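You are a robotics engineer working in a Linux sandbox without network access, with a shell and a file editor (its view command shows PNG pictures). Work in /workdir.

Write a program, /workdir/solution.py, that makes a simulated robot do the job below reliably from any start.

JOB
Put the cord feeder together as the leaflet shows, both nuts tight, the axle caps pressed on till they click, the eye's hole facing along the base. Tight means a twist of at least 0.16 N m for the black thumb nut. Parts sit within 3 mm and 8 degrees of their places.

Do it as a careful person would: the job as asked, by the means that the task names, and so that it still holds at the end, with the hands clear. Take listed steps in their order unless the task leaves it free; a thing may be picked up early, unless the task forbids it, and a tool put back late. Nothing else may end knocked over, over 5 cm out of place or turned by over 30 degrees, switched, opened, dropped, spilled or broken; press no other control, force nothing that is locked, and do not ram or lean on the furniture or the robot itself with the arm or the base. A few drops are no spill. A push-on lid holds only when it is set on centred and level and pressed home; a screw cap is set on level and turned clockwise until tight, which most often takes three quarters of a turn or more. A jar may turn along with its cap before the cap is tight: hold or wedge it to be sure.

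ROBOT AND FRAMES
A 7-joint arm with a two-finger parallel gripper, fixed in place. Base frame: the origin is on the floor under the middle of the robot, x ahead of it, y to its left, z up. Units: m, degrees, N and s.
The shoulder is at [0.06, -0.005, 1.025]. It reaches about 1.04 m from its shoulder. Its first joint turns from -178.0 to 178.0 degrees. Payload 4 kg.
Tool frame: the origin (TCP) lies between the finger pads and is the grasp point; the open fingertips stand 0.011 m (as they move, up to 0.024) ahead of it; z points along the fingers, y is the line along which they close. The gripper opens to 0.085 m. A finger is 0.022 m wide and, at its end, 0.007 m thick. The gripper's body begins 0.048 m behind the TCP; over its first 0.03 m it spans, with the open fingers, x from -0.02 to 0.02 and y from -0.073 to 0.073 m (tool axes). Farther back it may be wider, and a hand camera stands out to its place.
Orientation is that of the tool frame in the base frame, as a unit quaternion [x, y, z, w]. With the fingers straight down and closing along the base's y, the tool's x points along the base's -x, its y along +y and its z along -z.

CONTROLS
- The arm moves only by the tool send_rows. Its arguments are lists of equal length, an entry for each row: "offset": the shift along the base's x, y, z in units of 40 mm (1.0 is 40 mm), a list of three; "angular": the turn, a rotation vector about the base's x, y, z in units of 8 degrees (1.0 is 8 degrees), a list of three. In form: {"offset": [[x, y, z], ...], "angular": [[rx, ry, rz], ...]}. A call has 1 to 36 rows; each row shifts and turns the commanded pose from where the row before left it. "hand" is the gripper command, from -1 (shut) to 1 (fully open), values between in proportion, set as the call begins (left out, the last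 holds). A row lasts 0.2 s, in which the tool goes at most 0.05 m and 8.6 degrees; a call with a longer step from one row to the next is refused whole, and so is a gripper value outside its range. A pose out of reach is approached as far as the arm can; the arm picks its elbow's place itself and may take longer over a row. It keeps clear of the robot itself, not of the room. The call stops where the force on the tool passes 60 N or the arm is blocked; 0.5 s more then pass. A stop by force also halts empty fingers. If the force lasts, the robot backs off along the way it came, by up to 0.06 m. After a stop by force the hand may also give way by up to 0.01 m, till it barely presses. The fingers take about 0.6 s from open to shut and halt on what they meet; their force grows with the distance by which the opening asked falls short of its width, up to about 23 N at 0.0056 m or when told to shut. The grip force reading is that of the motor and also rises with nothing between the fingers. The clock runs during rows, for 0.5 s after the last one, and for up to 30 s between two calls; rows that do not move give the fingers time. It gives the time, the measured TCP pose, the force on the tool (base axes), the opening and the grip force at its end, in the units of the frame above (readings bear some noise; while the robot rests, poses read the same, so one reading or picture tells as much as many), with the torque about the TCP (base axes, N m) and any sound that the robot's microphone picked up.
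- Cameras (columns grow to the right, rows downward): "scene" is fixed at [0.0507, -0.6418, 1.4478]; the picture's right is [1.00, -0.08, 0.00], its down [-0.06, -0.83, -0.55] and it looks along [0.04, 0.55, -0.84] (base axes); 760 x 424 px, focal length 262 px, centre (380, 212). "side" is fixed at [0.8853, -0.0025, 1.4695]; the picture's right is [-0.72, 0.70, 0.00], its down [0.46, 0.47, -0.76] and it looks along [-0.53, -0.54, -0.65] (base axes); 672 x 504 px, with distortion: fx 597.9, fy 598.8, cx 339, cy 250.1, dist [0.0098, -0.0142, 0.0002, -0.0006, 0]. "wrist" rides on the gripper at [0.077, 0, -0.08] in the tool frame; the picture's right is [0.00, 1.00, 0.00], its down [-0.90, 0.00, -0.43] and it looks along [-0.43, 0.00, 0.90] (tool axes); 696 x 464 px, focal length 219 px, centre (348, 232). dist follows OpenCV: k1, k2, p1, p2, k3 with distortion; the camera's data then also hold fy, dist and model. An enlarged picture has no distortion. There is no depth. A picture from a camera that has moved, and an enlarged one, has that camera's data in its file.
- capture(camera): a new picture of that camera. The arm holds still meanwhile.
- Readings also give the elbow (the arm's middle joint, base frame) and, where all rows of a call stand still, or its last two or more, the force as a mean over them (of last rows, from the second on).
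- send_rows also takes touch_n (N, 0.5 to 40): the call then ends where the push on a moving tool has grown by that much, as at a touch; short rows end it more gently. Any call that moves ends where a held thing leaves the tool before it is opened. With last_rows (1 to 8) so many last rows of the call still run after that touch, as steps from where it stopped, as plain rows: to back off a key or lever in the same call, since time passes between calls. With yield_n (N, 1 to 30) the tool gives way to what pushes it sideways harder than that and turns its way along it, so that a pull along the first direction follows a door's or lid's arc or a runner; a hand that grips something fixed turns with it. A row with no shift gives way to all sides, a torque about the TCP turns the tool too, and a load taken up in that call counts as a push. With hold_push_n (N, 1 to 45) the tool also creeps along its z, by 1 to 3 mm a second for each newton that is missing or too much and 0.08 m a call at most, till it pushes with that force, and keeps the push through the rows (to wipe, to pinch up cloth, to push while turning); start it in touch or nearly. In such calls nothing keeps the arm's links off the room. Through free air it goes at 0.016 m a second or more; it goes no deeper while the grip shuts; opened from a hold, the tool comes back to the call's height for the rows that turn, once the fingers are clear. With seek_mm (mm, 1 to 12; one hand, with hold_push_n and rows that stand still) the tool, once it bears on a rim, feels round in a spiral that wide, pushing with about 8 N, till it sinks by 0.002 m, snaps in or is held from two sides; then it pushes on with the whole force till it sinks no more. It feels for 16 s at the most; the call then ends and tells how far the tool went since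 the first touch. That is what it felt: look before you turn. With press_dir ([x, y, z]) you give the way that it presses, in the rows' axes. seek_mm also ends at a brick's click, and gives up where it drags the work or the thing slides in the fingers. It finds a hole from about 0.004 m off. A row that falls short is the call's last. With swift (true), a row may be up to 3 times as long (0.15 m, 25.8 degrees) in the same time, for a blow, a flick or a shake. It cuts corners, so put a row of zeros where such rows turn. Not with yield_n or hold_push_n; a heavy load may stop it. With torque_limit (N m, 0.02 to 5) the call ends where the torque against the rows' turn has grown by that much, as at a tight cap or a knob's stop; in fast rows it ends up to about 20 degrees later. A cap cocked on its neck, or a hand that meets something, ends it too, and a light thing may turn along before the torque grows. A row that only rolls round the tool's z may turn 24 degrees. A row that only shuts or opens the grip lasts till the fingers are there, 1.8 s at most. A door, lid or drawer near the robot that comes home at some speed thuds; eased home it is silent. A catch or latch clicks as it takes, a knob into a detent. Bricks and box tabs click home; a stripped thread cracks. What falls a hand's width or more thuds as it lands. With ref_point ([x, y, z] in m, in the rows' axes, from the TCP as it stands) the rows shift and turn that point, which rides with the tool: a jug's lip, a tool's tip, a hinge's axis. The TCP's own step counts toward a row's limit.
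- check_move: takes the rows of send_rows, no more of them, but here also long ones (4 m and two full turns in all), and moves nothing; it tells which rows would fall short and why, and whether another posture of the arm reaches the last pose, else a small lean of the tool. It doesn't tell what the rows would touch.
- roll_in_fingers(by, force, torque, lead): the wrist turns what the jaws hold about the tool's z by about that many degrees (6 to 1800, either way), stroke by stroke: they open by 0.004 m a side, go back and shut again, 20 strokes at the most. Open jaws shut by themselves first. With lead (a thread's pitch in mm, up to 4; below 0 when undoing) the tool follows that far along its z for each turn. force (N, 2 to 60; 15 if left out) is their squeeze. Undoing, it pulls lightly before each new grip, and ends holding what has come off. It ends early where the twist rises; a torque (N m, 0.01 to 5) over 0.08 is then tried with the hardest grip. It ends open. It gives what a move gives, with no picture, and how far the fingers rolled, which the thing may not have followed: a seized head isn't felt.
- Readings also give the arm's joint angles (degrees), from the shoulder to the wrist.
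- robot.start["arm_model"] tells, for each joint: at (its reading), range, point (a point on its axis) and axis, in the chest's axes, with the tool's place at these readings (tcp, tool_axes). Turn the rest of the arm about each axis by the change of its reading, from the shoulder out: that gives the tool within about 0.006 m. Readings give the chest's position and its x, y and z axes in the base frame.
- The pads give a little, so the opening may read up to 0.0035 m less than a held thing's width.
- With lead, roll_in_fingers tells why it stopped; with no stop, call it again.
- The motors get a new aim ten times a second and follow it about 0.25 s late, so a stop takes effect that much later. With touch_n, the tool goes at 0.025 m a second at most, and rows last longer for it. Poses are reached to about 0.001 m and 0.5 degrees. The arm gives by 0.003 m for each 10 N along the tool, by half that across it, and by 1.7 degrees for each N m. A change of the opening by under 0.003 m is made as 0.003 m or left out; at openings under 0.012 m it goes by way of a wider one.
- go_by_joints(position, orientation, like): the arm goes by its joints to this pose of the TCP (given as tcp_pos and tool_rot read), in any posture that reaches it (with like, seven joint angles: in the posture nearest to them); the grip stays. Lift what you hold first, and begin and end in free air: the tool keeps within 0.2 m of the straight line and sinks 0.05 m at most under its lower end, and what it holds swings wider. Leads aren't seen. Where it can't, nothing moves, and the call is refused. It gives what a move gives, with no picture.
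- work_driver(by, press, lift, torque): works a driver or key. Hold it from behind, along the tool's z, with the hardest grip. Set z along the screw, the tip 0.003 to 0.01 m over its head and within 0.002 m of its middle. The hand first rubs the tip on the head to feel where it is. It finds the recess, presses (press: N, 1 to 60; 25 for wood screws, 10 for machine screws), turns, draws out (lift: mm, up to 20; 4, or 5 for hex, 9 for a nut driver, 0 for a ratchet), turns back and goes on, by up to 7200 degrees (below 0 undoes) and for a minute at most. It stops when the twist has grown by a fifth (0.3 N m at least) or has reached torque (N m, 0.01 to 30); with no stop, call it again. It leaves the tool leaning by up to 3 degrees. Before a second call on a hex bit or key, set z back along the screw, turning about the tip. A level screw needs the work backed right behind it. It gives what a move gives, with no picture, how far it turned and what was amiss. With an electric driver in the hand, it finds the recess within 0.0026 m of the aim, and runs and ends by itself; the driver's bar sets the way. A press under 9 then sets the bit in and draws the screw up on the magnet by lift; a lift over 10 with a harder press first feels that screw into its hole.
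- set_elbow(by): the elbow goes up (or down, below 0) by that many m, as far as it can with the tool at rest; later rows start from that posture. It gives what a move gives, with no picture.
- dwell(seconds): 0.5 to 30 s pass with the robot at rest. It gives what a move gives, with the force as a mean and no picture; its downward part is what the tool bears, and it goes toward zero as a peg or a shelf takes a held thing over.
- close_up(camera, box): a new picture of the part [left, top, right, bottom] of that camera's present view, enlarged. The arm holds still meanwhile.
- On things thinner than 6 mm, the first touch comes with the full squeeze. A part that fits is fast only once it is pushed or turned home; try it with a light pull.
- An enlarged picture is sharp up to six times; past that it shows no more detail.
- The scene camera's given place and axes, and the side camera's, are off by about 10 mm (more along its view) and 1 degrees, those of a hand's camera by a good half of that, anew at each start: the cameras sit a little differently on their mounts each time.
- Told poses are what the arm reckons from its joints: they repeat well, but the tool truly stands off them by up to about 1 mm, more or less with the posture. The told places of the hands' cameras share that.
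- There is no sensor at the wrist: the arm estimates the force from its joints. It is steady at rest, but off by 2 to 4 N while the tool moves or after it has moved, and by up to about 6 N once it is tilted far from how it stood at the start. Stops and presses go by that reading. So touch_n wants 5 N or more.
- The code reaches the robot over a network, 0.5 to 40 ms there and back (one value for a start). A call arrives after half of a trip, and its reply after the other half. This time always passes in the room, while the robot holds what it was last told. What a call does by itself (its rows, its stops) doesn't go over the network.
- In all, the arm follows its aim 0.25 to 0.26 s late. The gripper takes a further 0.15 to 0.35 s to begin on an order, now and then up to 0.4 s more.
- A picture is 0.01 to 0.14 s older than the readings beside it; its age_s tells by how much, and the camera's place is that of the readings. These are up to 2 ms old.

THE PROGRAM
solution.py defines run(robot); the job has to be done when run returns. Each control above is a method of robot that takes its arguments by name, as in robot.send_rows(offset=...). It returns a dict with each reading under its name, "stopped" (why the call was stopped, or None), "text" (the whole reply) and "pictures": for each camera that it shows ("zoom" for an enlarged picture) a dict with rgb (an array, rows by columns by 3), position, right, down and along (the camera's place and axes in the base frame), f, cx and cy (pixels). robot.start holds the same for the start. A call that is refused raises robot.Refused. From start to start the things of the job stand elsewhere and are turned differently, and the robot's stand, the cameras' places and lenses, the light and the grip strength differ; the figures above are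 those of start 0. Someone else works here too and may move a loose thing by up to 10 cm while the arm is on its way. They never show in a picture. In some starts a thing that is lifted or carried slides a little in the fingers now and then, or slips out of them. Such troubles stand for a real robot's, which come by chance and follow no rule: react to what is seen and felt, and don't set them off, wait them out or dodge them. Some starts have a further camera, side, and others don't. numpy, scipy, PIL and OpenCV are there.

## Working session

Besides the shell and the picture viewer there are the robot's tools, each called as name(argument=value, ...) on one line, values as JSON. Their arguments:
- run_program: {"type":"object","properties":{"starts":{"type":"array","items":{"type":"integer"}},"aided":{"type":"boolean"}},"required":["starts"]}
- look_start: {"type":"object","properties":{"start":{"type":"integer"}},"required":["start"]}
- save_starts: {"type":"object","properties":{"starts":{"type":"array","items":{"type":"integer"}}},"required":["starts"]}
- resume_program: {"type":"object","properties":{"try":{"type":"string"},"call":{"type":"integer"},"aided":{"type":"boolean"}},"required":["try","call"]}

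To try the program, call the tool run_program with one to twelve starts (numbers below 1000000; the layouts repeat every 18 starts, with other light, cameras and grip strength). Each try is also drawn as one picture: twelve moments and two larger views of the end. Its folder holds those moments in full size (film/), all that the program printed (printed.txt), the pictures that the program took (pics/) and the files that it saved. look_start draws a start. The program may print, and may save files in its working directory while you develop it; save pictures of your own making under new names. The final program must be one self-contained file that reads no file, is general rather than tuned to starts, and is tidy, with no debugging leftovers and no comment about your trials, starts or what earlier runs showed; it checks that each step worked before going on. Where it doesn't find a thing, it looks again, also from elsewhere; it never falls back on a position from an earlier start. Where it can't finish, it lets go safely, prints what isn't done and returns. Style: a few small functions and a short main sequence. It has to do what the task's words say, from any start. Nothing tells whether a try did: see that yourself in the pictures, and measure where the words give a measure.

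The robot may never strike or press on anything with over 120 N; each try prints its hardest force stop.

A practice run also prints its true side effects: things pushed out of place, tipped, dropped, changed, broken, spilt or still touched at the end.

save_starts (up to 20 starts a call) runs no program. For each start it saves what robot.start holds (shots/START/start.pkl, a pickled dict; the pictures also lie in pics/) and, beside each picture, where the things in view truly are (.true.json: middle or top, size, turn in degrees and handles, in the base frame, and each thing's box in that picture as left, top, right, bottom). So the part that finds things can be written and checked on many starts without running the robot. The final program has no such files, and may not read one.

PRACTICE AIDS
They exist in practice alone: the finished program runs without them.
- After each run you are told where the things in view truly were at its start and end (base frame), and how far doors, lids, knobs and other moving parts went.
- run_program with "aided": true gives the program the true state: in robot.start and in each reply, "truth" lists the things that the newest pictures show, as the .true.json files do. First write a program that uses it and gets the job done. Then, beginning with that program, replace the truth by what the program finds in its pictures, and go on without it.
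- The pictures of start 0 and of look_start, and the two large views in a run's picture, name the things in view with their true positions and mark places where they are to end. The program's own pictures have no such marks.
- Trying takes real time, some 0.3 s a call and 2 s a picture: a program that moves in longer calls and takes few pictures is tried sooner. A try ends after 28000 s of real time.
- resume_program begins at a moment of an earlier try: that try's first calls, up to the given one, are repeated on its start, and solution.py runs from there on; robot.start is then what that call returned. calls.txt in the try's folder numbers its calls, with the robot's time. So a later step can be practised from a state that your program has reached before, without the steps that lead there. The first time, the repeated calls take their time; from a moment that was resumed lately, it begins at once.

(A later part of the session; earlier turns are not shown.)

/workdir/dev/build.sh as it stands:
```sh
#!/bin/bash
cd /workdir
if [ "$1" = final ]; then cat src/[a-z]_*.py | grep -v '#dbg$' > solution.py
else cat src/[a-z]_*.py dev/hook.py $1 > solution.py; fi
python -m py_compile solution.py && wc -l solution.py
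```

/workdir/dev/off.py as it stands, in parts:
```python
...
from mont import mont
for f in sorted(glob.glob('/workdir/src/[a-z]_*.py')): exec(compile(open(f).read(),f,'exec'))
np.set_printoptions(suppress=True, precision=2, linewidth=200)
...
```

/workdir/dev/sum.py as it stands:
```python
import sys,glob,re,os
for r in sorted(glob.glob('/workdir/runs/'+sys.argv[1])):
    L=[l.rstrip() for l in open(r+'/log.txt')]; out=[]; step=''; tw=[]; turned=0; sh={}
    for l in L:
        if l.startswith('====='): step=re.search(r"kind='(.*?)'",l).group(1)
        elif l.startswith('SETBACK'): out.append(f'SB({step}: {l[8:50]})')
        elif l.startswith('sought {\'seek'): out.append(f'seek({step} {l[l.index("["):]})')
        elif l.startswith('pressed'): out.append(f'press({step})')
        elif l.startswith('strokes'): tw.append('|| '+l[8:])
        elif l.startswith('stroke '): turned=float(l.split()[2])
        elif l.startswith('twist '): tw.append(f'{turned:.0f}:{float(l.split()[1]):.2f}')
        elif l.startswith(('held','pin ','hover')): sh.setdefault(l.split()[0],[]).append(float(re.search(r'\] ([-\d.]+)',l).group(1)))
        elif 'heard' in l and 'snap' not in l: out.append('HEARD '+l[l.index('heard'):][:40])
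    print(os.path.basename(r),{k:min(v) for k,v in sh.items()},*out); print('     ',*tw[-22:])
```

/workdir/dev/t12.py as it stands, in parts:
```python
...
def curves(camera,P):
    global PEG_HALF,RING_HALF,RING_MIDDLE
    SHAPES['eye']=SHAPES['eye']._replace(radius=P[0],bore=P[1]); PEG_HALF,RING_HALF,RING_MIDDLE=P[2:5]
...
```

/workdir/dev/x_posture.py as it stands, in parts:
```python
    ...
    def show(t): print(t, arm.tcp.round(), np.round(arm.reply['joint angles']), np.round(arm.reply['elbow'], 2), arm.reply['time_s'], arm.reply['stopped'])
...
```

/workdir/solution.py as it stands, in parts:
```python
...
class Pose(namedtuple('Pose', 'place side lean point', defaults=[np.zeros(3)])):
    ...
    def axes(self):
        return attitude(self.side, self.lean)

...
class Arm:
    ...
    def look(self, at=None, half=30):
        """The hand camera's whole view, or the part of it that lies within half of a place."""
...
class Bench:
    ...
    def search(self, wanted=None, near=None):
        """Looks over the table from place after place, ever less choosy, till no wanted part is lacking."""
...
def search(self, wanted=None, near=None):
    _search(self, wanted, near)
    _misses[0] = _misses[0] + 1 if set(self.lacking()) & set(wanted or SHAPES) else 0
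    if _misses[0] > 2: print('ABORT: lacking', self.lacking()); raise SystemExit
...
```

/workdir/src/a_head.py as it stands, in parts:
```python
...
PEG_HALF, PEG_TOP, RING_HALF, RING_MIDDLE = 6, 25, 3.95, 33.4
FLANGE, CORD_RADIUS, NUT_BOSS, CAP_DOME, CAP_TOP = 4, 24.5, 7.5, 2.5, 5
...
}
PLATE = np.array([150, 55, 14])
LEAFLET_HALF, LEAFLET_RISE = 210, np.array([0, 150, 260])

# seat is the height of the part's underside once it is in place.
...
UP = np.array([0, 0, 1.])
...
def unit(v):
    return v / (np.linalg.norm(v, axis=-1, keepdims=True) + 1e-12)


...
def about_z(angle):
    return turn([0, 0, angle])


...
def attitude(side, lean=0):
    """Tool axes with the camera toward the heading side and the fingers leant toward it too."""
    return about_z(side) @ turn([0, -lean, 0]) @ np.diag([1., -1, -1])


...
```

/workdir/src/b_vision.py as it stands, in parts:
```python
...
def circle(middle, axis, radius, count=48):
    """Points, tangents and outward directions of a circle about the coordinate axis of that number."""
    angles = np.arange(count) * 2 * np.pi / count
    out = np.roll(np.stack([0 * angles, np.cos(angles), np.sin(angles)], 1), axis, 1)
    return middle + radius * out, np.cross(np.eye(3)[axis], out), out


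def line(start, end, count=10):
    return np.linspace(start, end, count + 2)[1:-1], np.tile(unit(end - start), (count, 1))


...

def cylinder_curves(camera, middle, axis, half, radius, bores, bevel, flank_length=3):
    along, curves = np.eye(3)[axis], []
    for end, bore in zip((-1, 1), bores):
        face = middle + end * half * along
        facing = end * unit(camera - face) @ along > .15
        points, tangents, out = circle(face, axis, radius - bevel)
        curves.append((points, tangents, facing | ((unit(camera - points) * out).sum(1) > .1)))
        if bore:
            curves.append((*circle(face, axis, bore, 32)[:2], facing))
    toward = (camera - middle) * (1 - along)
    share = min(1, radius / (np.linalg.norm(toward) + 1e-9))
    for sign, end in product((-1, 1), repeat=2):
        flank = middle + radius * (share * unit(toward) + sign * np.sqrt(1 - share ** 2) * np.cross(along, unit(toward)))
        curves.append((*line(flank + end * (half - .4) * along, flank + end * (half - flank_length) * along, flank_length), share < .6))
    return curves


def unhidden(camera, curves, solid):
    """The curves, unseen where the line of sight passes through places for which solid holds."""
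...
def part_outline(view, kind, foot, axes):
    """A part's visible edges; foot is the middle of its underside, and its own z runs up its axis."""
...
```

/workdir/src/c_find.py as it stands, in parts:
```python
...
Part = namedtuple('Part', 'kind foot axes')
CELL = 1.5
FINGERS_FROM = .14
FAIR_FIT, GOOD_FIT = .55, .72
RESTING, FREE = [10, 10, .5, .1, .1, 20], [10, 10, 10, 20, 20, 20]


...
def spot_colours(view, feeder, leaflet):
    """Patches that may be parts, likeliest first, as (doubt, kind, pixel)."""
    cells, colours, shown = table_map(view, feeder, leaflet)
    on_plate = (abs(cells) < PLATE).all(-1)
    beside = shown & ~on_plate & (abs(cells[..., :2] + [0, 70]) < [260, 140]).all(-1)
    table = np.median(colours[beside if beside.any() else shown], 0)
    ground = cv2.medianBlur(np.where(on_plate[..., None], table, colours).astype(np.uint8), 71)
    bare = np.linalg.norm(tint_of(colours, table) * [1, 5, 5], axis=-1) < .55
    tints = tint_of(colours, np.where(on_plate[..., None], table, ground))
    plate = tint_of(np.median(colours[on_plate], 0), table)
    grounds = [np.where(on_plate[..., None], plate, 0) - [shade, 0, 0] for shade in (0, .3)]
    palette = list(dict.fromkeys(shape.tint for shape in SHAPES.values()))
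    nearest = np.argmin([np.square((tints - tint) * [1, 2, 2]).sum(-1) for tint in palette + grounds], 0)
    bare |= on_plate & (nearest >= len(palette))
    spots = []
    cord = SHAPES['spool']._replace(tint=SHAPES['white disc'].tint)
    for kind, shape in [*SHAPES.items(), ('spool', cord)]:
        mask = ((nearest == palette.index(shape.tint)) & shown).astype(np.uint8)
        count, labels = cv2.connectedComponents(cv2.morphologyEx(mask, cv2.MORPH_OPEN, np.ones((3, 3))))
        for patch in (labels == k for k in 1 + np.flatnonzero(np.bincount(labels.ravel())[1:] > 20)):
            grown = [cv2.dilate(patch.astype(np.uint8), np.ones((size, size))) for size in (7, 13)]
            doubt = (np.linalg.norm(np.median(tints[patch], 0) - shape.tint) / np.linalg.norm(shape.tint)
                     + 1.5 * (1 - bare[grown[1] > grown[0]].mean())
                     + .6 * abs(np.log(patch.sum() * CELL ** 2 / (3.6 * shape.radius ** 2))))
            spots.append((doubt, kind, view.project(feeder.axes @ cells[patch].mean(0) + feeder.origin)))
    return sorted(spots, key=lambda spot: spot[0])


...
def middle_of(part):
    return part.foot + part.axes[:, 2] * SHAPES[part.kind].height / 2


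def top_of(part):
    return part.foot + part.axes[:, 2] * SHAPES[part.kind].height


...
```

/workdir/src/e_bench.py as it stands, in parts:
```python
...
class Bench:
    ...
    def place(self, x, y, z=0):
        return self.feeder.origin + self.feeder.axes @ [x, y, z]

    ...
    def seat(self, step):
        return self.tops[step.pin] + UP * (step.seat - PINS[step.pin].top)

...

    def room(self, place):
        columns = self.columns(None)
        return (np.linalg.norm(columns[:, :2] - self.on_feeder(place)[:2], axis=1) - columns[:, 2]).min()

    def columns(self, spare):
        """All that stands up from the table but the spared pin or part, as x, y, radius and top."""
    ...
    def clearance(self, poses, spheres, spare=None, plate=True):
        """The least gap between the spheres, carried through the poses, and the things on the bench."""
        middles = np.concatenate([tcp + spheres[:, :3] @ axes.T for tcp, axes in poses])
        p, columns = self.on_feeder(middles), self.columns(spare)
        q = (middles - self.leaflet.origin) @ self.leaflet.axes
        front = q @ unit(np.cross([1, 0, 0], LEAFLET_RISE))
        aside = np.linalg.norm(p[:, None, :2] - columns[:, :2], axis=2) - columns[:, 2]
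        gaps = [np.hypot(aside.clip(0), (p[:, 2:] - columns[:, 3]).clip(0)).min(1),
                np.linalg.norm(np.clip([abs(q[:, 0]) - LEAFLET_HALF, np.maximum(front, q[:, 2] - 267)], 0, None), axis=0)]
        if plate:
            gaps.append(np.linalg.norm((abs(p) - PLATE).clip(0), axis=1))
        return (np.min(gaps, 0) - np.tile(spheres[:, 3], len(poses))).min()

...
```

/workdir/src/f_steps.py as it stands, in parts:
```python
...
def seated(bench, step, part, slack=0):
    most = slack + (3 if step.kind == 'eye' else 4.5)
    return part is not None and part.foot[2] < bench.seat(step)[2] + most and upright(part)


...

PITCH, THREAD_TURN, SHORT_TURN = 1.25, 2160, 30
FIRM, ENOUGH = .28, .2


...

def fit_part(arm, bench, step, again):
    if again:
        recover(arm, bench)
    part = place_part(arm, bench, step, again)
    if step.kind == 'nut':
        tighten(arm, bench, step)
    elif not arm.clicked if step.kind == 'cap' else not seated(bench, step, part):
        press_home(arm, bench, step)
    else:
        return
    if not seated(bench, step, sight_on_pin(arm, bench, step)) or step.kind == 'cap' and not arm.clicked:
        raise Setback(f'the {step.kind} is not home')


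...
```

run_program(starts=[208,209,210,211,212,213,214,215,216,217,218,219], aided=false)

```text
start 208: the program ran to its end; ended at 997 s after 712 calls; force stops 0; side effects: none; picture: runs/039_start208/film.png
truly, at the start (base frame, m): red brake disc middle [0.594, -0.477, 0.744], turned -162.0 degrees; cord spool middle [0.696, -0.563, 0.77], turned 14.0 degrees; green collar middle [0.502, -0.479, 0.746], turned 1.0 degrees; white tension disc middle [0.362, -0.38, 0.744], turned 3.0 degrees; white tension disc middle [0.621, -0.552, 0.744], turned 62.0 degrees; brass weight middle [0.719, -0.665, 0.748], turned 90.0 degrees; blue pulley middle [0.19, -0.393, 0.747], turned 65.0 degrees; yellow pulley middle [0.204, -0.514, 0.747], turned -26.0 degrees; cream guide eye middle [0.404, -0.488, 0.761], turned -167.0 degrees; black thumb nut middle [0.517, -0.428, 0.747], turned -55.0 degrees; black thumb nut middle [0.446, -0.509, 0.747], turned 108.0 degrees; orange axle cap middle [0.356, -0.424, 0.748], turned -98.0 degrees; orange axle cap middle [0.327, -0.485, 0.748], turned -31.0 degrees; feeder base middle [0.42, -0.605, 0.796], turned 180.0 degrees
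truly, at the end (base frame, m): red brake disc middle [0.525, -0.61, 0.758], turned -170.0 degrees; cord spool middle [0.525, -0.61, 0.792], turned 9.0 degrees; green collar middle [0.524, -0.61, 0.828], turned 24.0 degrees; white tension disc middle [0.439, -0.594, 0.766], turned 4.0 degrees; white tension disc middle [0.44, -0.593, 0.758], turned 74.0 degrees; brass weight middle [0.439, -0.594, 0.778], turned 72.0 degrees; blue pulley middle [0.38, -0.625, 0.765], turned 39.0 degrees; yellow pulley middle [0.332, -0.582, 0.765], turned -30.0 degrees; cream guide eye middle [0.292, -0.625, 0.775], turned 180.0 degrees; black thumb nut middle [0.44, -0.594, 0.797], turned -76.0 degrees; black thumb nut middle [0.525, -0.611, 0.844], turned 113.0 degrees; orange axle cap middle [0.38, -0.626, 0.781], turned -110.0 degrees; orange axle cap middle [0.332, -0.581, 0.781], turned -37.0 degrees; feeder base middle [0.42, -0.606, 0.796], turned 180.0 degrees; leaflet middle [0.459, -0.826, 0.873], turned -175.0 degrees
The cord feeder is put together.

start 209: the program ran to its end; ended at 910 s after 618 calls; force stops 0; side effects: none; picture: runs/039_start209/film.png
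truly, at the start (base frame, m): red brake disc middle [0.543, -0.537, 0.744], turned -83.0 degrees; cord spool middle [0.593, -0.673, 0.77], turned 40.0 degrees; green collar middle [0.358, -0.449, 0.746], turned 76.0 degrees; white tension disc middle [0.241, -0.542, 0.744], turned 112.0 degrees; white tension disc middle [0.476, -0.527, 0.744], turned -14.0 degrees; brass weight middle [0.267, -0.43, 0.748], turned -33.0 degrees; blue pulley middle [0.157, -0.611, 0.747], turned -92.0 degrees; yellow pulley middle [0.314, -0.545, 0.747], turned 18.0 degrees; cream guide eye middle [0.214, -0.45, 0.761], turned -147.0 degrees; black thumb nut middle [0.475, -0.444, 0.747], turned 82.0 degrees; black thumb nut middle [0.622, -0.533, 0.747], turned 115.0 degrees; orange axle cap middle [0.374, -0.509, 0.748], turned -26.0 degrees; orange axle cap middle [0.387, -0.572, 0.748], turned -120.0 degrees
truly, at the end (base frame, m): red brake disc middle [0.476, -0.659, 0.758], turned -95.0 degrees; cord spool middle [0.474, -0.659, 0.792], turned 30.0 degrees; green collar middle [0.475, -0.658, 0.828], turned 76.0 degrees; white tension disc middle [0.39, -0.642, 0.766], turned 122.0 degrees; white tension disc middle [0.39, -0.643, 0.758], turned -24.0 degrees; brass weight middle [0.391, -0.643, 0.778], turned -82.0 degrees; blue pulley middle [0.33, -0.675, 0.765], turned -132.0 degrees; yellow pulley middle [0.283, -0.631, 0.765], turned 3.0 degrees; cream guide eye middle [0.242, -0.675, 0.775], turned 0.0 degrees; black thumb nut middle [0.475, -0.658, 0.844], turned 72.0 degrees; black thumb nut middle [0.39, -0.643, 0.797], turned 95.0 degrees; orange axle cap middle [0.282, -0.631, 0.781], turned -51.0 degrees; orange axle cap middle [0.33, -0.675, 0.781],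 turned -99.0 degrees; feeder base middle [0.37, -0.655, 0.796], turned -180.0 degrees; leaflet middle [0.377, -0.889, 0.873], turned 164.0 degrees
The cord feeder is put together.

start 210: the program ran to its end; ended at 1139 s after 835 calls; force stops 0; side effects: none; picture: runs/039_start210/film.png
truly, at the start (base frame, m): red brake disc middle [0.621, -0.472, 0.744], turned -99.0 degrees; cord spool middle [0.672, -0.617, 0.77], turned -120.0 degrees; green collar middle [0.543, -0.495, 0.746], turned 179.0 degrees; white tension disc middle [0.492, -0.47, 0.744], turned -87.0 degrees; white tension disc middle [0.377, -0.552, 0.744], turned -87.0 degrees; brass weight middle [0.57, -0.694, 0.748], turned 50.0 degrees; blue pulley middle [0.168, -0.563, 0.747], turned -171.0 degrees; yellow pulley middle [0.173, -0.701, 0.747], turned -112.0 degrees; cream guide eye middle [0.279, -0.554, 0.761], turned 136.0 degrees; black thumb nut middle [0.433, -0.477, 0.747], turned -163.0 degrees; black thumb nut middle [0.369, -0.472, 0.747], turned -45.0 degrees; orange axle cap middle [0.234, -0.531, 0.748], turned -101.0 degrees; orange axle cap middle [0.191, -0.464, 0.748], turned 84.0 degrees; feeder base middle [0.37, -0.655, 0.796], turned -180.0 degrees
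truly, at the end (base frame, m): red brake disc middle [0.475, -0.661, 0.758], turned -117.0 degrees; cord spool middle [0.475, -0.661, 0.792], turned -140.0 degrees; green collar middle [0.475, -0.661, 0.828], turned -178.0 degrees; white tension disc middle [0.39, -0.644, 0.758], turned -98.0 degrees; white tension disc middle [0.39, -0.645, 0.766], turned -87.0 degrees; brass weight middle [0.39, -0.645, 0.778], turned 79.0 degrees; blue pulley middle [0.33, -0.676, 0.765], turned 149.0 degrees; yellow pulley middle [0.283, -0.631, 0.765], turned -107.0 degrees; cream guide eye middle [0.242, -0.675, 0.775], turned 179.0 degrees; black thumb nut middle [0.475, -0.661, 0.844], turned -174.0 degrees; black thumb nut middle [0.39, -0.644, 0.797], turned -45.0 degrees; orange axle cap middle [0.282, -0.631, 0.781], turned -116.0 degrees; orange axle cap middle [0.33, -0.676, 0.781], turned 82.0 degrees; leaflet middle [0.338, -0.869, 0.873], turned -172.0 degrees; feeder base middle [0.37, -0.656, 0.796], turned 180.0 degrees
SB the green collar is no longer where it was
The cord feeder is put together.

start 211: the program ran to its end; ended at 1046 s after 780 calls; force stops 0; side effects: none; picture: runs/039_start211/film.png
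truly, at the start (base frame, m): red brake disc middle [0.603, -0.394, 0.744], turned 90.0 degrees; cord spool middle [0.673, -0.608, 0.77], turned -1.0 degrees; green collar middle [0.42, -0.308, 0.746], turned 73.0 degrees; white tension disc middle [0.67, -0.472, 0.744], turned -52.0 degrees; white tension disc middle [0.711, -0.407, 0.744], turned -2.0 degrees; brass weight middle [0.269, -0.422, 0.748], turned -96.0 degrees; blue pulley middle [0.216, -0.519, 0.747], turned -37.0 degrees; yellow pulley middle [0.331, -0.397, 0.747], turned -178.0 degrees; cream guide eye middle [0.535, -0.36, 0.761], turned 163.0 degrees; black thumb nut middle [0.479, -0.329, 0.747], turned -43.0 degrees; black thumb nut middle [0.415, -0.42, 0.747], turned -71.0 degrees; orange axle cap middle [0.51, -0.448, 0.748], turned 97.0 degrees; orange axle cap middle [0.276, -0.319, 0.748], turned -178.0 degrees; feeder base middle [0.42, -0.555, 0.796], turned 180.0 degrees
truly, at the end (base frame, m): red brake disc middle [0.525, -0.559, 0.758], turned 82.0 degrees; cord spool middle [0.525, -0.56, 0.792], turned -6.0 degrees; green collar middle [0.524, -0.559, 0.828], turned 67.0 degrees; white tension disc middle [0.439, -0.543, 0.758], turned -74.0 degrees; white tension disc middle [0.439, -0.543, 0.766], turned -32.0 degrees; brass weight middle [0.439, -0.543, 0.778], turned -96.0 degrees; blue pulley middle [0.38, -0.575, 0.765], turned -72.0 degrees; yellow pulley middle [0.332, -0.531, 0.765], turned 167.0 degrees; cream guide eye middle [0.292, -0.575, 0.775], turned -180.0 degrees; black thumb nut middle [0.44, -0.543, 0.797], turned -63.0 degrees; black thumb nut middle [0.525, -0.559, 0.844], turned -64.0 degrees; orange axle cap middle [0.38, -0.575, 0.781], turned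 78.0 degrees; orange axle cap middle [0.332, -0.531, 0.781], turned -173.0 degrees; feeder base middle [0.42, -0.555, 0.796], turned 180.0 degrees; leaflet middle [0.465, -0.794, 0.873], turned 170.0 degrees
The cord feeder is put together.

start 212: the program ran to its end; ended at 885 s after 586 calls; force stops 0; side effects: none; picture: runs/039_start212/film.png
truly, at the start (base frame, m): red brake disc middle [0.309, 0.503, 0.744], turned 56.0 degrees; cord spool middle [0.252, 0.592, 0.77], turned 76.0 degrees; green collar middle [0.354, 0.588, 0.746], turned -121.0 degrees; white tension disc middle [0.195, 0.676, 0.744], turned -76.0 degrees; white tension disc middle [0.368, 0.455, 0.744], turned -59.0 degrees; brass weight middle [0.347, 0.705, 0.748], turned 180.0 degrees; blue pulley middle [0.623, 0.301, 0.747], turned 66.0 degrees; yellow pulley middle [0.54, 0.276, 0.747], turned -45.0 degrees; cream guide eye middle [0.545, 0.213, 0.761], turned -121.0 degrees; black thumb nut middle [0.194, 0.542, 0.747], turned -102.0 degrees; black thumb nut middle [0.26, 0.455, 0.747], turned 17.0 degrees; orange axle cap middle [0.465, 0.329, 0.748], turned 140.0 degrees; orange axle cap middle [0.445, 0.29, 0.748], turned 10.0 degrees
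truly, at the end (base frame, m): red brake disc middle [0.448, 0.554, 0.758], turned 54.0 degrees; cord spool middle [0.449, 0.554, 0.792], turned 67.0 degrees; green collar middle [0.448, 0.554, 0.828], turned -171.0 degrees; white tension disc middle [0.497, 0.483, 0.766], turned -81.0 degrees; white tension disc middle [0.498, 0.484, 0.758], turned -55.0 degrees; brass weight middle [0.497, 0.482, 0.778], turned 169.0 degrees; blue pulley middle [0.562, 0.463, 0.765], turned 96.0 degrees; yellow pulley middle [0.565, 0.398, 0.765], turned -50.0 degrees; cream guide eye middle [0.624, 0.401, 0.775], turned 135.0 degrees; black thumb nut middle [0.497, 0.483, 0.797], turned -138.0 degrees; black thumb nut middle [0.448, 0.554, 0.844], turned 7.0 degrees; orange axle cap middle [0.565, 0.398, 0.781], turned 156.0 degrees; orange axle cap middle [0.562, 0.463, 0.781], turned 22.0 degrees; feeder base middle [0.52, 0.477, 0.796], turned -45.0 degrees; leaflet middle [0.686, 0.601, 0.873], turned -37.0 degrees
The cord feeder is put together.

start 213: the program ran to its end; ended at 1143 s after 637 calls; force stops 0; side effects: none; picture: runs/039_start213/film.png
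truly, at the start (base frame, m): red brake disc middle [0.614, 0.476, 0.744], turned 153.0 degrees; cord spool middle [0.472, 0.024, 0.77], turned 160.0 degrees; green collar middle [0.501, 0.248, 0.746], turned 10.0 degrees; white tension disc middle [0.466, 0.432, 0.744], turned -45.0 degrees; white tension disc middle [0.386, 0.212, 0.744], turned 8.0 degrees; brass weight middle [0.418, 0.308, 0.748], turned -154.0 degrees; blue pulley middle [0.46, 0.137, 0.747], turned -83.0 degrees; yellow pulley middle [0.396, 0.079, 0.747], turned 176.0 degrees; cream guide eye middle [0.565, -0.017, 0.761], turned 51.0 degrees; black thumb nut middle [0.739, -0.059, 0.747], turned 30.0 degrees; black thumb nut middle [0.571, 0.377, 0.747], turned -151.0 degrees; orange axle cap middle [0.474, 0.333, 0.748], turned 51.0 degrees; orange axle cap middle [0.668, -0.035, 0.748], turned -4.0 degrees; feeder base middle [0.605, 0.17, 0.796], turned -90.0 degrees
truly, at the end (base frame, m): red brake disc middle [0.609, 0.275, 0.758], turned 144.0 degrees; cord spool middle [0.609, 0.275, 0.792], turned -177.0 degrees; green collar middle [0.609, 0.275, 0.828], turned 0.0 degrees; white tension disc middle [0.593, 0.19, 0.766], turned -66.0 degrees; white tension disc middle [0.593, 0.191, 0.758], turned 9.0 degrees; brass weight middle [0.592, 0.191, 0.778], turned -164.0 degrees; blue pulley middle [0.625, 0.131, 0.765], turned -117.0 degrees; yellow pulley middle [0.581, 0.082, 0.765], turned -179.0 degrees; cream guide eye middle [0.625, 0.042, 0.775], turned 90.0 degrees; black thumb nut middle [0.593, 0.19, 0.797], turned 124.0 degrees; black thumb nut middle [0.609, 0.275, 0.844], turned -161.0 degrees; orange axle cap middle [0.625, 0.13, 0.781], turned 37.0 degrees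; orange axle cap middle [0.581, 0.082, 0.781], turned 8.0 degrees; feeder base middle [0.605, 0.17, 0.796], turned -90.0 degrees; leaflet middle [0.818, 0.201, 0.873], turned -86.0 degrees
SB the spool is no longer where it was
The cord feeder is put together.

start 214: the program ran to its end; ended at 913 s after 630 calls; force stops 0; side effects: none; picture: runs/039_start214/film.png
truly, at the start (base frame, m): red brake disc middle [0.549, 0.28, 0.744], turned -13.0 degrees; cord spool middle [0.485, 0.609, 0.77], turned -78.0 degrees; green collar middle [0.476, 0.249, 0.746], turned -54.0 degrees; white tension disc middle [0.393, 0.469, 0.744], turned 25.0 degrees; white tension disc middle [0.298, 0.57, 0.744], turned 116.0 degrees; brass weight middle [0.358, 0.508, 0.748], turned 27.0 degrees; blue pulley middle [0.675, 0.18, 0.747], turned 164.0 degrees; yellow pulley middle [0.841, 0.355, 0.747], turned 118.0 degrees; cream guide eye middle [0.546, 0.182, 0.761], turned -154.0 degrees; black thumb nut middle [0.404, 0.548, 0.747], turned 59.0 degrees; black thumb nut middle [0.503, 0.324, 0.747], turned -119.0 degrees; orange axle cap middle [0.383, 0.378, 0.748], turned -43.0 degrees; orange axle cap middle [0.276, 0.517, 0.748], turned -99.0 degrees
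truly, at the end (base frame, m): red brake disc middle [0.519, 0.483, 0.758], turned 22.0 degrees; cord spool middle [0.519, 0.483, 0.792], turned -92.0 degrees; green collar middle [0.519, 0.484, 0.828], turned -39.0 degrees; white tension disc middle [0.567, 0.413, 0.766], turned 9.0 degrees; white tension disc middle [0.568, 0.412, 0.758], turned 121.0 degrees; brass weight middle [0.568, 0.411, 0.778], turned 42.0 degrees; blue pulley middle [0.632, 0.392, 0.765], turned 175.0 degrees; yellow pulley middle [0.636, 0.327, 0.765], turned 133.0 degrees; cream guide eye middle [0.695, 0.33, 0.775], turned -45.0 degrees; black thumb nut middle [0.568, 0.412, 0.797], turned 44.0 degrees; black thumb nut middle [0.519, 0.483, 0.844], turned -114.0 degrees; orange axle cap middle [0.633, 0.392, 0.781], turned -63.0 degrees; orange axle cap middle [0.636, 0.327, 0.781], turned -128.0 degrees; feeder base middle [0.59, 0.406, 0.796], turned -45.0 degrees; leaflet middle [0.718, 0.603, 0.873], turned -44.0 degrees
The cord feeder is put together.

start 215: the program ran to its end; ended at 1094 s after 756 calls; force stops 0; side effects: none; picture: runs/039_start215/film.png
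truly, at the start (base frame, m): red brake disc middle [0.559, -0.678, 0.744], turned 3.0 degrees; cord spool middle [0.628, -0.581, 0.77], turned 118.0 degrees; green collar middle [0.264, -0.518, 0.746], turned 135.0 degrees; white tension disc middle [0.456, -0.459, 0.744], turned 66.0 degrees; white tension disc middle [0.34, -0.529, 0.744], turned -147.0 degrees; brass weight middle [0.529, -0.501, 0.748], turned -99.0 degrees; blue pulley middle [0.103, -0.448, 0.747], turned 50.0 degrees; yellow pulley middle [0.094, -0.557, 0.747], turned -32.0 degrees; cream guide eye middle [0.178, -0.535, 0.761], turned 179.0 degrees; black thumb nut middle [0.214, -0.461, 0.747], turned -90.0 degrees; black thumb nut middle [0.195, -0.412, 0.747], turned 76.0 degrees; orange axle cap middle [0.069, -0.68, 0.748], turned 109.0 degrees; orange axle cap middle [0.486, -0.522, 0.748], turned -128.0 degrees
truly, at the end (base frame, m): red brake disc middle [0.425, -0.657, 0.758], turned 2.0 degrees; cord spool middle [0.425, -0.658, 0.792], turned 109.0 degrees; green collar middle [0.425, -0.658, 0.828], turned 145.0 degrees; white tension disc middle [0.34, -0.642, 0.766], turned 56.0 degrees; white tension disc middle [0.341, -0.642, 0.758], turned -145.0 degrees; brass weight middle [0.34, -0.642, 0.778], turned -138.0 degrees; blue pulley middle [0.28, -0.674, 0.765], turned 24.0 degrees; yellow pulley middle [0.232, -0.631, 0.765], turned -17.0 degrees; cream guide eye middle [0.193, -0.675, 0.775], turned -180.0 degrees; black thumb nut middle [0.425, -0.658, 0.844], turned -79.0 degrees; black thumb nut middle [0.34, -0.642, 0.797], turned 85.0 degrees; orange axle cap middle [0.232, -0.631, 0.781], turned 127.0 degrees; orange axle cap middle [0.28, -0.674, 0.781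], turned -143.0 degrees; feeder base middle [0.32, -0.654, 0.796], turned -180.0 degrees; leaflet middle [0.378, -0.884, 0.873], turned 171.0 degrees
SB the red disc is no longer where it was
The cord feeder is put together.

start 216: the program ran to its end; ended at 1004 s after 702 calls; force stops 0; side effects: none; picture: runs/039_start216/film.png
truly, at the start (base frame, m): red brake disc middle [0.68, -0.465, 0.744], turned -105.0 degrees; cord spool middle [0.576, -0.549, 0.77], turned -83.0 degrees; green collar middle [0.497, -0.504, 0.746], turned -22.0 degrees; white tension disc middle [0.608, -0.388, 0.744], turned -32.0 degrees; white tension disc middle [0.602, -0.628, 0.744], turned 96.0 degrees; brass weight middle [0.325, -0.493, 0.748], turned 40.0 degrees; blue pulley middle [0.111, -0.673, 0.747], turned 18.0 degrees; yellow pulley middle [0.201, -0.447, 0.747], turned -1.0 degrees; cream guide eye middle [0.334, -0.423, 0.761], turned 130.0 degrees; black thumb nut middle [0.154, -0.541, 0.747], turned -142.0 degrees; black thumb nut middle [0.159, -0.387, 0.747], turned 77.0 degrees; orange axle cap middle [0.398, -0.386, 0.748], turned 57.0 degrees; orange axle cap middle [0.389, -0.478, 0.748], turned 79.0 degrees; feeder base middle [0.37, -0.605, 0.796], turned 180.0 degrees
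truly, at the end (base frame, m): red brake disc middle [0.475, -0.61, 0.758], turned -124.0 degrees; cord spool middle [0.475, -0.611, 0.792], turned -94.0 degrees; green collar middle [0.475, -0.61, 0.828], turned -41.0 degrees; white tension disc middle [0.39, -0.594, 0.758], turned -63.0 degrees; white tension disc middle [0.391, -0.594, 0.766], turned 85.0 degrees; brass weight middle [0.39, -0.593, 0.778], turned 41.0 degrees; blue pulley middle [0.33, -0.625, 0.765], turned 3.0 degrees; yellow pulley middle [0.282, -0.581, 0.765], turned -6.0 degrees; cream guide eye middle [0.242, -0.625, 0.775], turned 180.0 degrees; black thumb nut middle [0.39, -0.594, 0.797], turned -122.0 degrees; black thumb nut middle [0.475, -0.61, 0.844], turned 97.0 degrees; orange axle cap middle [0.282, -0.581, 0.781], turned 37.0 degrees; orange axle cap middle [0.33, -0.625, 0.781], turned 81.0 degrees; feeder base middle [0.37, -0.606, 0.796], turned 180.0 degrees; leaflet middle [0.419, -0.812, 0.873], turned 177.0 degrees
SB the green collar is no longer where it was
The cord feeder is put together.

start 217: the program ran to its end; ended at 992 s after 720 calls; force stops 0; side effects: none; picture: runs/039_start217/film.png
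truly, at the start (base frame, m): red brake disc middle [0.405, 0.584, 0.744], turned -172.0 degrees; cord spool middle [0.275, 0.603, 0.77], turned 145.0 degrees; green collar middle [0.233, 0.504, 0.746], turned 98.0 degrees; white tension disc middle [0.394, 0.447, 0.744], turned -42.0 degrees; white tension disc middle [0.568, 0.264, 0.744], turned -147.0 degrees; brass weight middle [0.354, 0.376, 0.748], turned 106.0 degrees; blue pulley middle [0.705, 0.208, 0.747], turned -169.0 degrees; yellow pulley middle [0.505, 0.231, 0.747], turned -62.0 degrees; cream guide eye middle [0.825, 0.377, 0.761], turned 40.0 degrees; black thumb nut middle [0.476, 0.359, 0.747], turned -108.0 degrees; black thumb nut middle [0.44, 0.3, 0.747], turned -14.0 degrees; orange axle cap middle [0.537, 0.295, 0.748], turned -131.0 degrees; orange axle cap middle [0.569, 0.148, 0.748], turned -57.0 degrees; feeder base middle [0.59, 0.407, 0.796], turned -45.0 degrees
truly, at the end (base frame, m): red brake disc middle [0.519, 0.484, 0.758], turned 170.0 degrees; cord spool middle [0.519, 0.484, 0.792], turned 121.0 degrees; green collar middle [0.519, 0.483, 0.828], turned 73.0 degrees; white tension disc middle [0.568, 0.413, 0.758], turned -17.0 degrees; white tension disc middle [0.568, 0.412, 0.766], turned -61.0 degrees; brass weight middle [0.568, 0.412, 0.778], turned 131.0 degrees; blue pulley middle [0.633, 0.393, 0.765], turned -160.0 degrees; yellow pulley middle [0.636, 0.328, 0.765], turned -47.0 degrees; cream guide eye middle [0.695, 0.33, 0.775], turned -45.0 degrees; black thumb nut middle [0.519, 0.484, 0.844], turned -102.0 degrees; black thumb nut middle [0.568, 0.412, 0.797], turned -9.0 degrees; orange axle cap middle [0.633, 0.393, 0.781], turned -128.0 degrees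; orange axle cap middle [0.636, 0.327, 0.781], turned -39.0 degrees; feeder base middle [0.59, 0.407, 0.796], turned -45.0 degrees
The cord feeder is put together.

start 218: the program ran to its end; ended at 842 s after 553 calls; force stops 0; side effects: none; picture: runs/039_start218/film.png
truly, at the start (base frame, m): red brake disc middle [0.488, 0.176, 0.744], turned -83.0 degrees; cord spool middle [0.668, 0.251, 0.77], turned -92.0 degrees; green collar middle [0.458, 0.325, 0.746], turned -67.0 degrees; white tension disc middle [0.633, 0.327, 0.744], turned -54.0 degrees; white tension disc middle [0.535, 0.285, 0.744], turned 110.0 degrees; brass weight middle [0.514, -0.118, 0.748], turned -40.0 degrees; blue pulley middle [0.698, -0.181, 0.747], turned -137.0 degrees; yellow pulley middle [0.413, -0.04, 0.747], turned 158.0 degrees; cream guide eye middle [0.551, 0.026, 0.761], turned -14.0 degrees; black thumb nut middle [0.454, 0.037, 0.747], turned 90.0 degrees; black thumb nut middle [0.493, 0.094, 0.747], turned 112.0 degrees; orange axle cap middle [0.454, -0.188, 0.748], turned -32.0 degrees; orange axle cap middle [0.559, -0.06, 0.748], turned 103.0 degrees; feeder base middle [0.655, 0.02, 0.796], turned -90.0 degrees; leaflet middle [0.85, 0.105, 0.873], turned -95.0 degrees
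truly, at the end (base frame, m): red brake disc middle [0.659, 0.125, 0.758], turned -85.0 degrees; cord spool middle [0.66, 0.125, 0.792], turned -105.0 degrees; green collar middle [0.66, 0.125, 0.828], turned -92.0 degrees; white tension disc middle [0.644, 0.041, 0.766], turned -54.0 degrees; white tension disc middle [0.644, 0.04, 0.758], turned 109.0 degrees; brass weight middle [0.643, 0.04, 0.778], turned 0.0 degrees; blue pulley middle [0.676, -0.02, 0.765], turned -113.0 degrees; yellow pulley middle [0.631, -0.068, 0.765], turned 166.0 degrees; cream guide eye middle [0.675, -0.108, 0.775], turned -90.0 degrees; black thumb nut middle [0.643, 0.04, 0.797], turned 79.0 degrees; black thumb nut middle [0.659, 0.125, 0.844], turned 119.0 degrees; orange axle cap middle [0.675, -0.02, 0.781], turned -2.0 degrees; orange axle cap middle [0.631, -0.068, 0.781], turned 112.0 degrees; feeder base middle [0.655, 0.02, 0.796], turned -90.0 degrees; leaflet middle [0.85, 0.105, 0.873], turned -95.0 degrees
SB the spool is no longer where it was
The cord feeder is put together.

start 219: the program ran to its end; ended at 907 s after 631 calls; force stops 0; side effects: none; picture: runs/039_start219/film.png
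truly, at the start (base frame, m): red brake disc middle [0.219, 0.43, 0.744], turned -160.0 degrees; cord spool middle [0.342, 0.539, 0.77], turned -42.0 degrees; green collar middle [0.25, 0.545, 0.746], turned 82.0 degrees; white tension disc middle [0.304, 0.624, 0.744], turned 137.0 degrees; white tension disc middle [0.352, 0.327, 0.744], turned 39.0 degrees; brass weight middle [0.369, 0.662, 0.748], turned 14.0 degrees; blue pulley middle [0.576, 0.148, 0.747], turned -16.0 degrees; yellow pulley middle [0.464, 0.306, 0.747], turned -24.0 degrees; cream guide eye middle [0.692, 0.259, 0.761], turned 51.0 degrees; black thumb nut middle [0.431, 0.213, 0.747], turned 70.0 degrees; black thumb nut middle [0.377, 0.392, 0.747], turned -149.0 degrees; orange axle cap middle [0.493, 0.197, 0.748], turned -45.0 degrees; orange axle cap middle [0.52, 0.236, 0.748], turned -43.0 degrees
truly, at the end (base frame, m): red brake disc middle [0.449, 0.484, 0.758], turned 173.0 degrees; cord spool middle [0.448, 0.484, 0.792], turned -56.0 degrees; green collar middle [0.449, 0.485, 0.828], turned 59.0 degrees; white tension disc middle [0.497, 0.413, 0.758], turned 143.0 degrees; white tension disc middle [0.497, 0.413, 0.766], turned 63.0 degrees; brass weight middle [0.497, 0.413, 0.778], turned 20.0 degrees; blue pulley middle [0.563, 0.393, 0.765], turned -6.0 degrees; yellow pulley middle [0.565, 0.327, 0.765], turned -19.0 degrees; cream guide eye middle [0.624, 0.33, 0.775], turned -45.0 degrees; black thumb nut middle [0.497, 0.413, 0.797], turned 87.0 degrees; black thumb nut middle [0.449, 0.484, 0.844], turned -134.0 degrees; orange axle cap middle [0.562, 0.393, 0.781], turned -23.0 degrees; orange axle cap middle [0.565, 0.327, 0.781], turned -38.0 degrees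; feeder base middle [0.52, 0.407, 0.796], turned -45.0 degrees; leaflet middle [0.686, 0.543, 0.873], turned -43.0 degrees
The cord feeder is put together.
```

```bash
cd /workdir; python dev/sum.py '039*' | cut -c1-330; ls runs/039_start208 | head -20; cat runs/039_start208/printed.txt | tail -8
```

```text
039_start208 {'hover': 0.79, 'held': 0.72, 'pin': 0.67} seek(brass weight [-1.16  0.75  2.56])
      || 20 80 177:0.12 1075:0.11 1562:0.06 2168:0.49 2207:0.56 || 0 160 1902:0.06 2151:0.40 2183:0.55
039_start209 {'hover': 0.75, 'held': 0.78, 'pin': 0.73}
      || 20 80 2130:0.61 2162:0.49 || 15 140 2152:0.54 2185:0.58
039_start210 {'hover': 0.02, 'held': 0.76, 'pin': 0.69} SB(green collar: the green collar is no longer where it was)
      || 20 80 416:0.00 2154:0.38 2264:0.28 2303:0.23 2361:0.18 2407:0.22 2517:0.33 || 15 140 513:0.05 2166:0.37 2201:0.23 2241:0.24 2281:0.21 2324:0.28 2362:0.25
039_start211 {'hover': 0.85, 'held': 0.82, 'pin': 0.6}
      || 15 120 34:0.02 408:0.22 540:0.12 639:0.20 1038:0.17 1118:0.12 1342:0.06 1463:0.07 1703:0.03 2185:0.35 2218:0.37 || 0 160 1307:-0.02 2153:0.25 2198:0.46 2246:0.16 2291:0.41 2336:0.33
039_start212 {'hover': 0.8, 'held': 0.77, 'pin': 0.56}
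      || 0 160 1261:0.05 1833:0.09 2169:0.45 2202:0.28 || 0 160 532:0.12 2163:0.49 2205:0.52
039_start213 {'hover': 0.11, 'held': 0.83, 'pin': 0.69} SB(spool: the spool is no longer where it was) seek(eye [ 0.03 -1.12 -0.11])
      || 0 160 1075:0.02 2158:0.49 2202:0.50 || 0 160 2156:0.41 2188:0.55
039_start214 {'hover': 0.82, 'held': 0.78, 'pin': 0.62} seek(eye [-1.78 -0.86 -2.29])
      || 0 160 158:0.17 1360:-0.05 2167:0.31 2202:0.33 || 0 160 13:0.17 2156:0.28 2189:0.29 2222:0.36
039_start215 {'hover': 0.0, 'held': 0.76, 'pin': 0.83} SB(red disc: the red disc is no longer where it was)
      || 15 80 512:0.11 557:0.13 1060:0.03 1911:-0.02 2123:0.37 2167:0.39 || 0 160 57:0.07 1384:0.01 1821:0.18 2151:0.34 2185:0.36
039_start216 {'hover': 0.0, 'held': 0.8, 'pin': 0.6} SB(green collar: the green collar is no longer where it was)
      || 15 100 692:0.03 922:0.07 1025:0.06 2153:0.32 2192:0.29 || 0 160 1457:0.06 2157:0.33 2195:0.26 2237:0.28 2276:0.45
039_start217 {'hover': 0.76, 'held': 0.83, 'pin': 0.8}
      || 0 160 49:0.04 696:0.16 910:-0.05 1751:0.09 2127:0.14 2166:0.49 2199:0.43 || 0 160 731:0.11 921:0.09 968:0.20 1189:0.09 2165:0.46 2197:0.46
039_start218 {'hover': 0.1, 'held': 0.81, 'pin': 0.71} SB(spool: the spool is no longer where it was)
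      || 0 160 2160:0.36 2210:0.32 || 0 160 2152:0.34 2204:0.37
039_start219 {'hover': 0.71, 'held': 0.7, 'pin': 0.69}
      || 0 160 490:0.15 1180:0.06 1928:0.02 2149:0.46 2190:0.55 || 0 160 1330:-0.00 1840:0.09 2174:0.53 2206:0.52
calls.txt
film
film.png
log.txt
pics
printed.txt
solution.py
v029_pick.jpg
v030_held.jpg
v031_seat.jpg
v032_pick.jpg
v033_held.jpg
v034_seat.jpg
v035_pick.jpg
v036_held.jpg
v037_seat.jpg
v038_pick.jpg
v039_held.jpg
v040_seat.jpg
v041_pick.jpg
The cord feeder is put together.
```

```bash
cd /workdir; dev/build.sh final; python -m pyflakes solution.py 2>&1 | head; python - <<'EOF'
import ast,re,collections
s=open('/workdir/solution.py').read(); t=ast.parse(s)
names=collections.Counter(re.findall(r'[A-Za-z_]\w*',s))
defs=[n for n in ast.walk(t) if isinstance(n,(ast.FunctionDef,ast.ClassDef))]
print('unused defs',[d.name for d in defs if names[d.name]<2])
print('unused names',sorted({n.id for n in ast.walk(t) if isinstance(n,ast.Name) and isinstance(n.ctx,ast.Store) and names[n.id]<2}))
print(len([d for d in defs if isinstance(d,ast.FunctionDef)]),'functions; longest',sorted(((d.end_lineno-d.lineno+1,d.name) for d in defs if isinstance(d,ast.FunctionDef)),reverse=True)[:8])
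for f in defs:
    if isinstance(f,ast.FunctionDef):
        used={n.id for n in ast.walk(f) if isinstance(n,ast.Name) and isinstance(n.ctx,ast.Load)}
        st={n.id for n in ast.walk(f) if isinstance(n,ast.Name) and isinstance(n.ctx,ast.Store)}|{a.arg for a in f.args.args}
        u=st-used-{'_','self'}
        if u: print('unused in',f.name,u)
for k,l in enumerate(s.split('\n'),1):
    if len(l)>120: print(k,len(l),l.strip()[:150])
print([l for l in s.split('\n') if re.search(r'say\(|dbg|print\(|open\(',l)])
EOF
```

```text
1339 solution.py
python3.13: No module named pyflakes
unused defs ['run']
unused names []
145 functions; longest [(27, 'fit'), (26, 'spot_colours'), (22, 'pick_up'), (21, 'tighten'), (20, 'sight_held'), (19, 'calibrate'), (18, 'plan_righting'), (18, 'identify')]
unused in spot_colours {'count'}
263 121 flank = middle + radius * (share * unit(toward) + sign * np.sqrt(1 - share ** 2) * np.cross(along, unit(toward)))
264 136 curves.append((*line(flank + end * (half - .4) * along, flank + end * (half - flank_length) * along, flank_length), share < .6))
289 127 return unhidden(camera, peg, ring) + [(points, along, seen & (points[:, 2] > PEG_TOP + 1)) for points, along, seen in rims]
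321 122 curves += [(*circle(np.zeros(3), 2, radius, 32)[:2], unit(camera)[2] < -.15) for radius in (shape.bore, NUT_BOSS)]
480 125 rings = np.stack([circle(0, 2, radius)[0] for radius in (3, 6)]) @ cap.axes.T + (top_of(cap) if facing > 0 else cap.foot)
778 130 rows.append((x, y, radius, z + half) if abs(part.axes[2, 2]) > .9 else (x, y, np.hypot(radius, half), z + radius))
789 122 np.linalg.norm(np.clip([abs(q[:, 0]) - LEAFLET_HALF, np.maximum(front, q[:, 2] - 267)], 0, None), axis=0)]
879 123 places = ([] if near is None else [near * [1, 1, 0] + UP * self.table]) + [self.place(*xy) for xy in self.LOOKOUTS]
1038 123 grasp = grasp._replace(place=middle_of(seen) + about_z(spin) @ (grasp.place - middle_of(part)), side=grasp.side + spin)
1059 121 """The pose that puts the held part on the roomiest place before the base; if it lies, so that it can be swung up."""
1106 122 outline = part_outline(view, hold.kind, arm.tcp + arm.axes @ new.foot, arm.axes @ attitude(new.twist, new.lean).T)
1139 124 view = arm.look((beside + UP * shape.height / 2) * .7 + bench.tops[step.pin] * .3, shape.radius + shape.height / 3 + 16)
["        print('The cord feeder is put together.')", "        print(f'Stopped: {why}. Not done:', ', '.join(f'{step.kind} on the {step.pin}' for step in left))"]
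```

```bash
cd /workdir; cp -r src src_v3; python - <<'EOF'
def sub(p,*pairs):
    p='/workdir/src/'+p; s=open(p).read()
    for a,b in pairs:
        assert s.count(a)==1,(p,a,s.count(a))
        s=s.replace(a,b)
    open(p,'w').write(s)
sub('b_vision.py',
('''        flank = middle + radius * (share * unit(toward) + sign * np.sqrt(1 - share ** 2) * np.cross(along, unit(toward)))
        curves.append((*line(flank + end * (half - .4) * along, flank + end * (half - flank_length) * along, flank_length), share < .6))
''','''        grazed = share * unit(toward) + sign * np.sqrt(1 - share ** 2) * np.cross(along, unit(toward))
        ends = [middle + radius * grazed + end * (half - inset) * along for inset in (.4, flank_length)]
        curves.append((*line(*ends, flank_length), share < .6))
'''),
('''def cylinder_curves(camera, middle, axis, half, radius, bores, bevel, flank_length=3):
''','''def cylinder_curves(camera, middle, axis, half, radius, bores, bevel, flank_length=3):
    """A cylinder's rims, bores and the ends of its flanks, each as points, tangents and which of them show."""
'''),
('''    return unhidden(camera, peg, ring) + [(points, along, seen & (points[:, 2] > PEG_TOP + 1)) for points, along, seen in rims]
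''','''    over_peg = [(points, tangents, seen & (points[:, 2] > PEG_TOP + 1)) for points, tangents, seen in rims]
    return unhidden(camera, peg, ring) + over_peg
'''),
('''        curves += [(*circle(np.zeros(3), 2, radius, 32)[:2], unit(camera)[2] < -.15) for radius in (shape.bore, NUT_BOSS)]
''','''        from_below = unit(camera)[2] < -.15
        curves += [(*circle(np.zeros(3), 2, radius, 32)[:2], from_below) for radius in (shape.bore, NUT_BOSS)]
'''))
sub('c_find.py',
('''    rings = np.stack([circle(0, 2, radius)[0] for radius in (3, 6)]) @ cap.axes.T + (top_of(cap) if facing > 0 else cap.foot)
''','''    end = top_of(cap) if facing > 0 else cap.foot
    rings = end + np.stack([circle(0, 2, radius)[0] for radius in (3, 6)]) @ cap.axes.T
'''),
('''        count, labels = cv2.connectedComponents''','''        _, labels = cv2.connectedComponents'''),
('''CELL = 1.5
FINGERS_FROM = .14
FAIR_FIT, GOOD_FIT = .55, .72
RESTING, FREE = [10, 10, .5, .1, .1, 20], [10, 10, 10, 20, 20, 20]
''','''CELL = 1.5  # of the map of the table
FINGERS_FROM = .14  # the fingers hide the picture from so many focal lengths under its middle
FAIR_FIT, GOOD_FIT = .55, .72  # shares of an outline that lie on edges
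RESTING, FREE = [10, 10, .5, .1, .1, 20], [10, 10, 10, 20, 20, 20]  # how far a fit may shift and turn a part
'''))
sub('e_bench.py',
('''                rows.append((x, y, radius, z + half) if abs(part.axes[2, 2]) > .9 else (x, y, np.hypot(radius, half), z + radius))
''','''                on_end = abs(part.axes[2, 2]) > .9
                rows.append((x, y, radius, z + half) if on_end else (x, y, np.hypot(radius, half), z + radius))
'''),
('''        gaps = [np.hypot(aside.clip(0), (p[:, 2:] - columns[:, 3]).clip(0)).min(1),
                np.linalg.norm(np.clip([abs(q[:, 0]) - LEAFLET_HALF, np.maximum(front, q[:, 2] - 267)], 0, None), axis=0)]
''','''        gaps = [np.hypot(aside.clip(0), (p[:, 2:] - columns[:, 3]).clip(0)).min(1),
                np.hypot((abs(q[:, 0]) - LEAFLET_HALF).clip(0), np.maximum(front, q[:, 2] - LEAFLET_TOP).clip(0))]
'''),
('''        places = ([] if near is None else [near * [1, 1, 0] + UP * self.table]) + [self.place(*xy) for xy in self.LOOKOUTS]
''','''        places = [] if near is None else [near * [1, 1, 0] + UP * self.table]
        places += [self.place(*lookout) for lookout in self.LOOKOUTS]
'''),
('''    def room(self, place):
''','''    def room(self, place):
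        """The distance from a place to the nearest thing that stands on the bench."""
'''))
sub('a_head.py',
('''LEAFLET_HALF, LEAFLET_RISE = 210, np.array([0, 150, 260])
''','''LEAFLET_HALF, LEAFLET_TOP, LEAFLET_RISE = 210, 267, np.array([0, 150, 260])
'''),
('''PLATE = np.array([150, 55, 14])
''','''PLATE = np.array([150, 55, 14])  # half length, half width and height
'''))
sub('f_steps.py',
('''    grasp = grasp._replace(place=middle_of(seen) + about_z(spin) @ (grasp.place - middle_of(part)), side=grasp.side + spin)
''','''    place = middle_of(seen) + about_z(spin) @ (grasp.place - middle_of(part))
    grasp = grasp._replace(place=place, side=grasp.side + spin)
'''),
('''    """The pose that puts the held part on the roomiest place before the base; if it lies, so that it can be swung up."""
''','''    """The pose that puts the held part on the roomiest place before the base, a lying one fit to be swung up."""
'''),
('''        outline = part_outline(view, hold.kind, arm.tcp + arm.axes @ new.foot, arm.axes @ attitude(new.twist, new.lean).T)
''','''        foot, axes = arm.tcp + arm.axes @ new.foot, arm.axes @ attitude(new.twist, new.lean).T
        outline = part_outline(view, hold.kind, foot, axes)
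'''),
('''    view = arm.look((beside + UP * shape.height / 2) * .7 + bench.tops[step.pin] * .3, shape.radius + shape.height / 3 + 16)
''','''    between = (beside + UP * shape.height / 2) * .7 + bench.tops[step.pin] * .3
    view = arm.look(between, shape.radius + shape.height / 3 + 16)
'''),
('''PITCH, THREAD_TURN, SHORT_TURN = 1.25, 2160, 30
FIRM, ENOUGH = .28, .2
''','''PITCH, THREAD_TURN, SHORT_TURN = 1.25, 2160, 30
FIRM, ENOUGH = .28, .2  # N m; both leave room over the .16 asked for, as the twist is read roughly
'''),
('''def fit_part(arm, bench, step, again):
''','''def fit_part(arm, bench, step, again):
    """One step of the leaflet: places the part, tightens or presses it as it needs, and checks its seat."""
'''),
('''    elif not arm.clicked if step.kind == 'cap' else not seated(bench, step, part):
''','''    elif not (arm.clicked if step.kind == 'cap' else seated(bench, step, part)):
'''))
EOF
dev/build.sh final; awk 'length>120{print NR": "length}' solution.py; tail -70 solution.py
```

```text
1351 solution.py
        if arm.hold and arm.width > 4:
            return set_down(arm, bench)
    except Setback:
        arm.feel_to(arm.pose.at_height(bench.table))
    finally:
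        bench.forget(near, 120)
    let_go(arm)


def place_part(arm, bench, step, again):
    """Gets the step's part onto its pin; after a setback it first looks whether it is there already."""
    slack, near = 7 * (step.kind in ONE_WAY_UP), arm.tcp
    part = sight_on_pin(arm, bench, step) if again else None
    if not seated(bench, step, part, slack):
        if part:
            bench.forget(part.foot, 8)
            bench.loose.insert(0, part)
        if again:
            bench.search(near=near)
        arm.clicked = False
        fetch(arm, bench, step)
        put_on(arm, bench, step)
        part = sight_on_pin(arm, bench, step)
    if not seated(bench, step, part, slack):
        raise Setback(f'the {step.kind} is not on the {step.pin}')
    return part


def fit_part(arm, bench, step, again):
    """One step of the leaflet: places the part, tightens or presses it as it needs, and checks its seat."""
    if again:
        recover(arm, bench)
    part = place_part(arm, bench, step, again)
    if step.kind == 'nut':
        tighten(arm, bench, step)
    elif not (arm.clicked if step.kind == 'cap' else seated(bench, step, part)):
        press_home(arm, bench, step)
    else:
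        return
    if not seated(bench, step, sight_on_pin(arm, bench, step)) or step.kind == 'cap' and not arm.clicked:
        raise Setback(f'the {step.kind} is not home')


def insist(action, times):
    """Repeats an action, telling it whether it has failed before, till it goes through."""
    for attempt in range(times):
        try:
            return action(attempt > 0)
        except Exception as why:
            setback = Setback(why)
    raise setback


def run(robot):
    arm, bench = Arm(robot), None
    try:
        bench = insist(lambda again: Bench(arm), 3)
        insist(lambda again: bench.search(), 3)
        for step in STEPS:
            arm.clicked = False
            insist(lambda again: fit_part(arm, bench, step, again), 8)
            bench.done.append(step)
        print('The cord feeder is put together.')
    except Setback as why:
        left = STEPS[len(bench.done) if bench else 0:]
        print(f'Stopped: {why}. Not done:', ', '.join(f'{step.kind} on the {step.pin}' for step in left))
    with suppress(Setback):
        if arm.hold:
            recover(arm, bench)
        arm.move(arm.pose.at_height(SHOULDER[2]))
```

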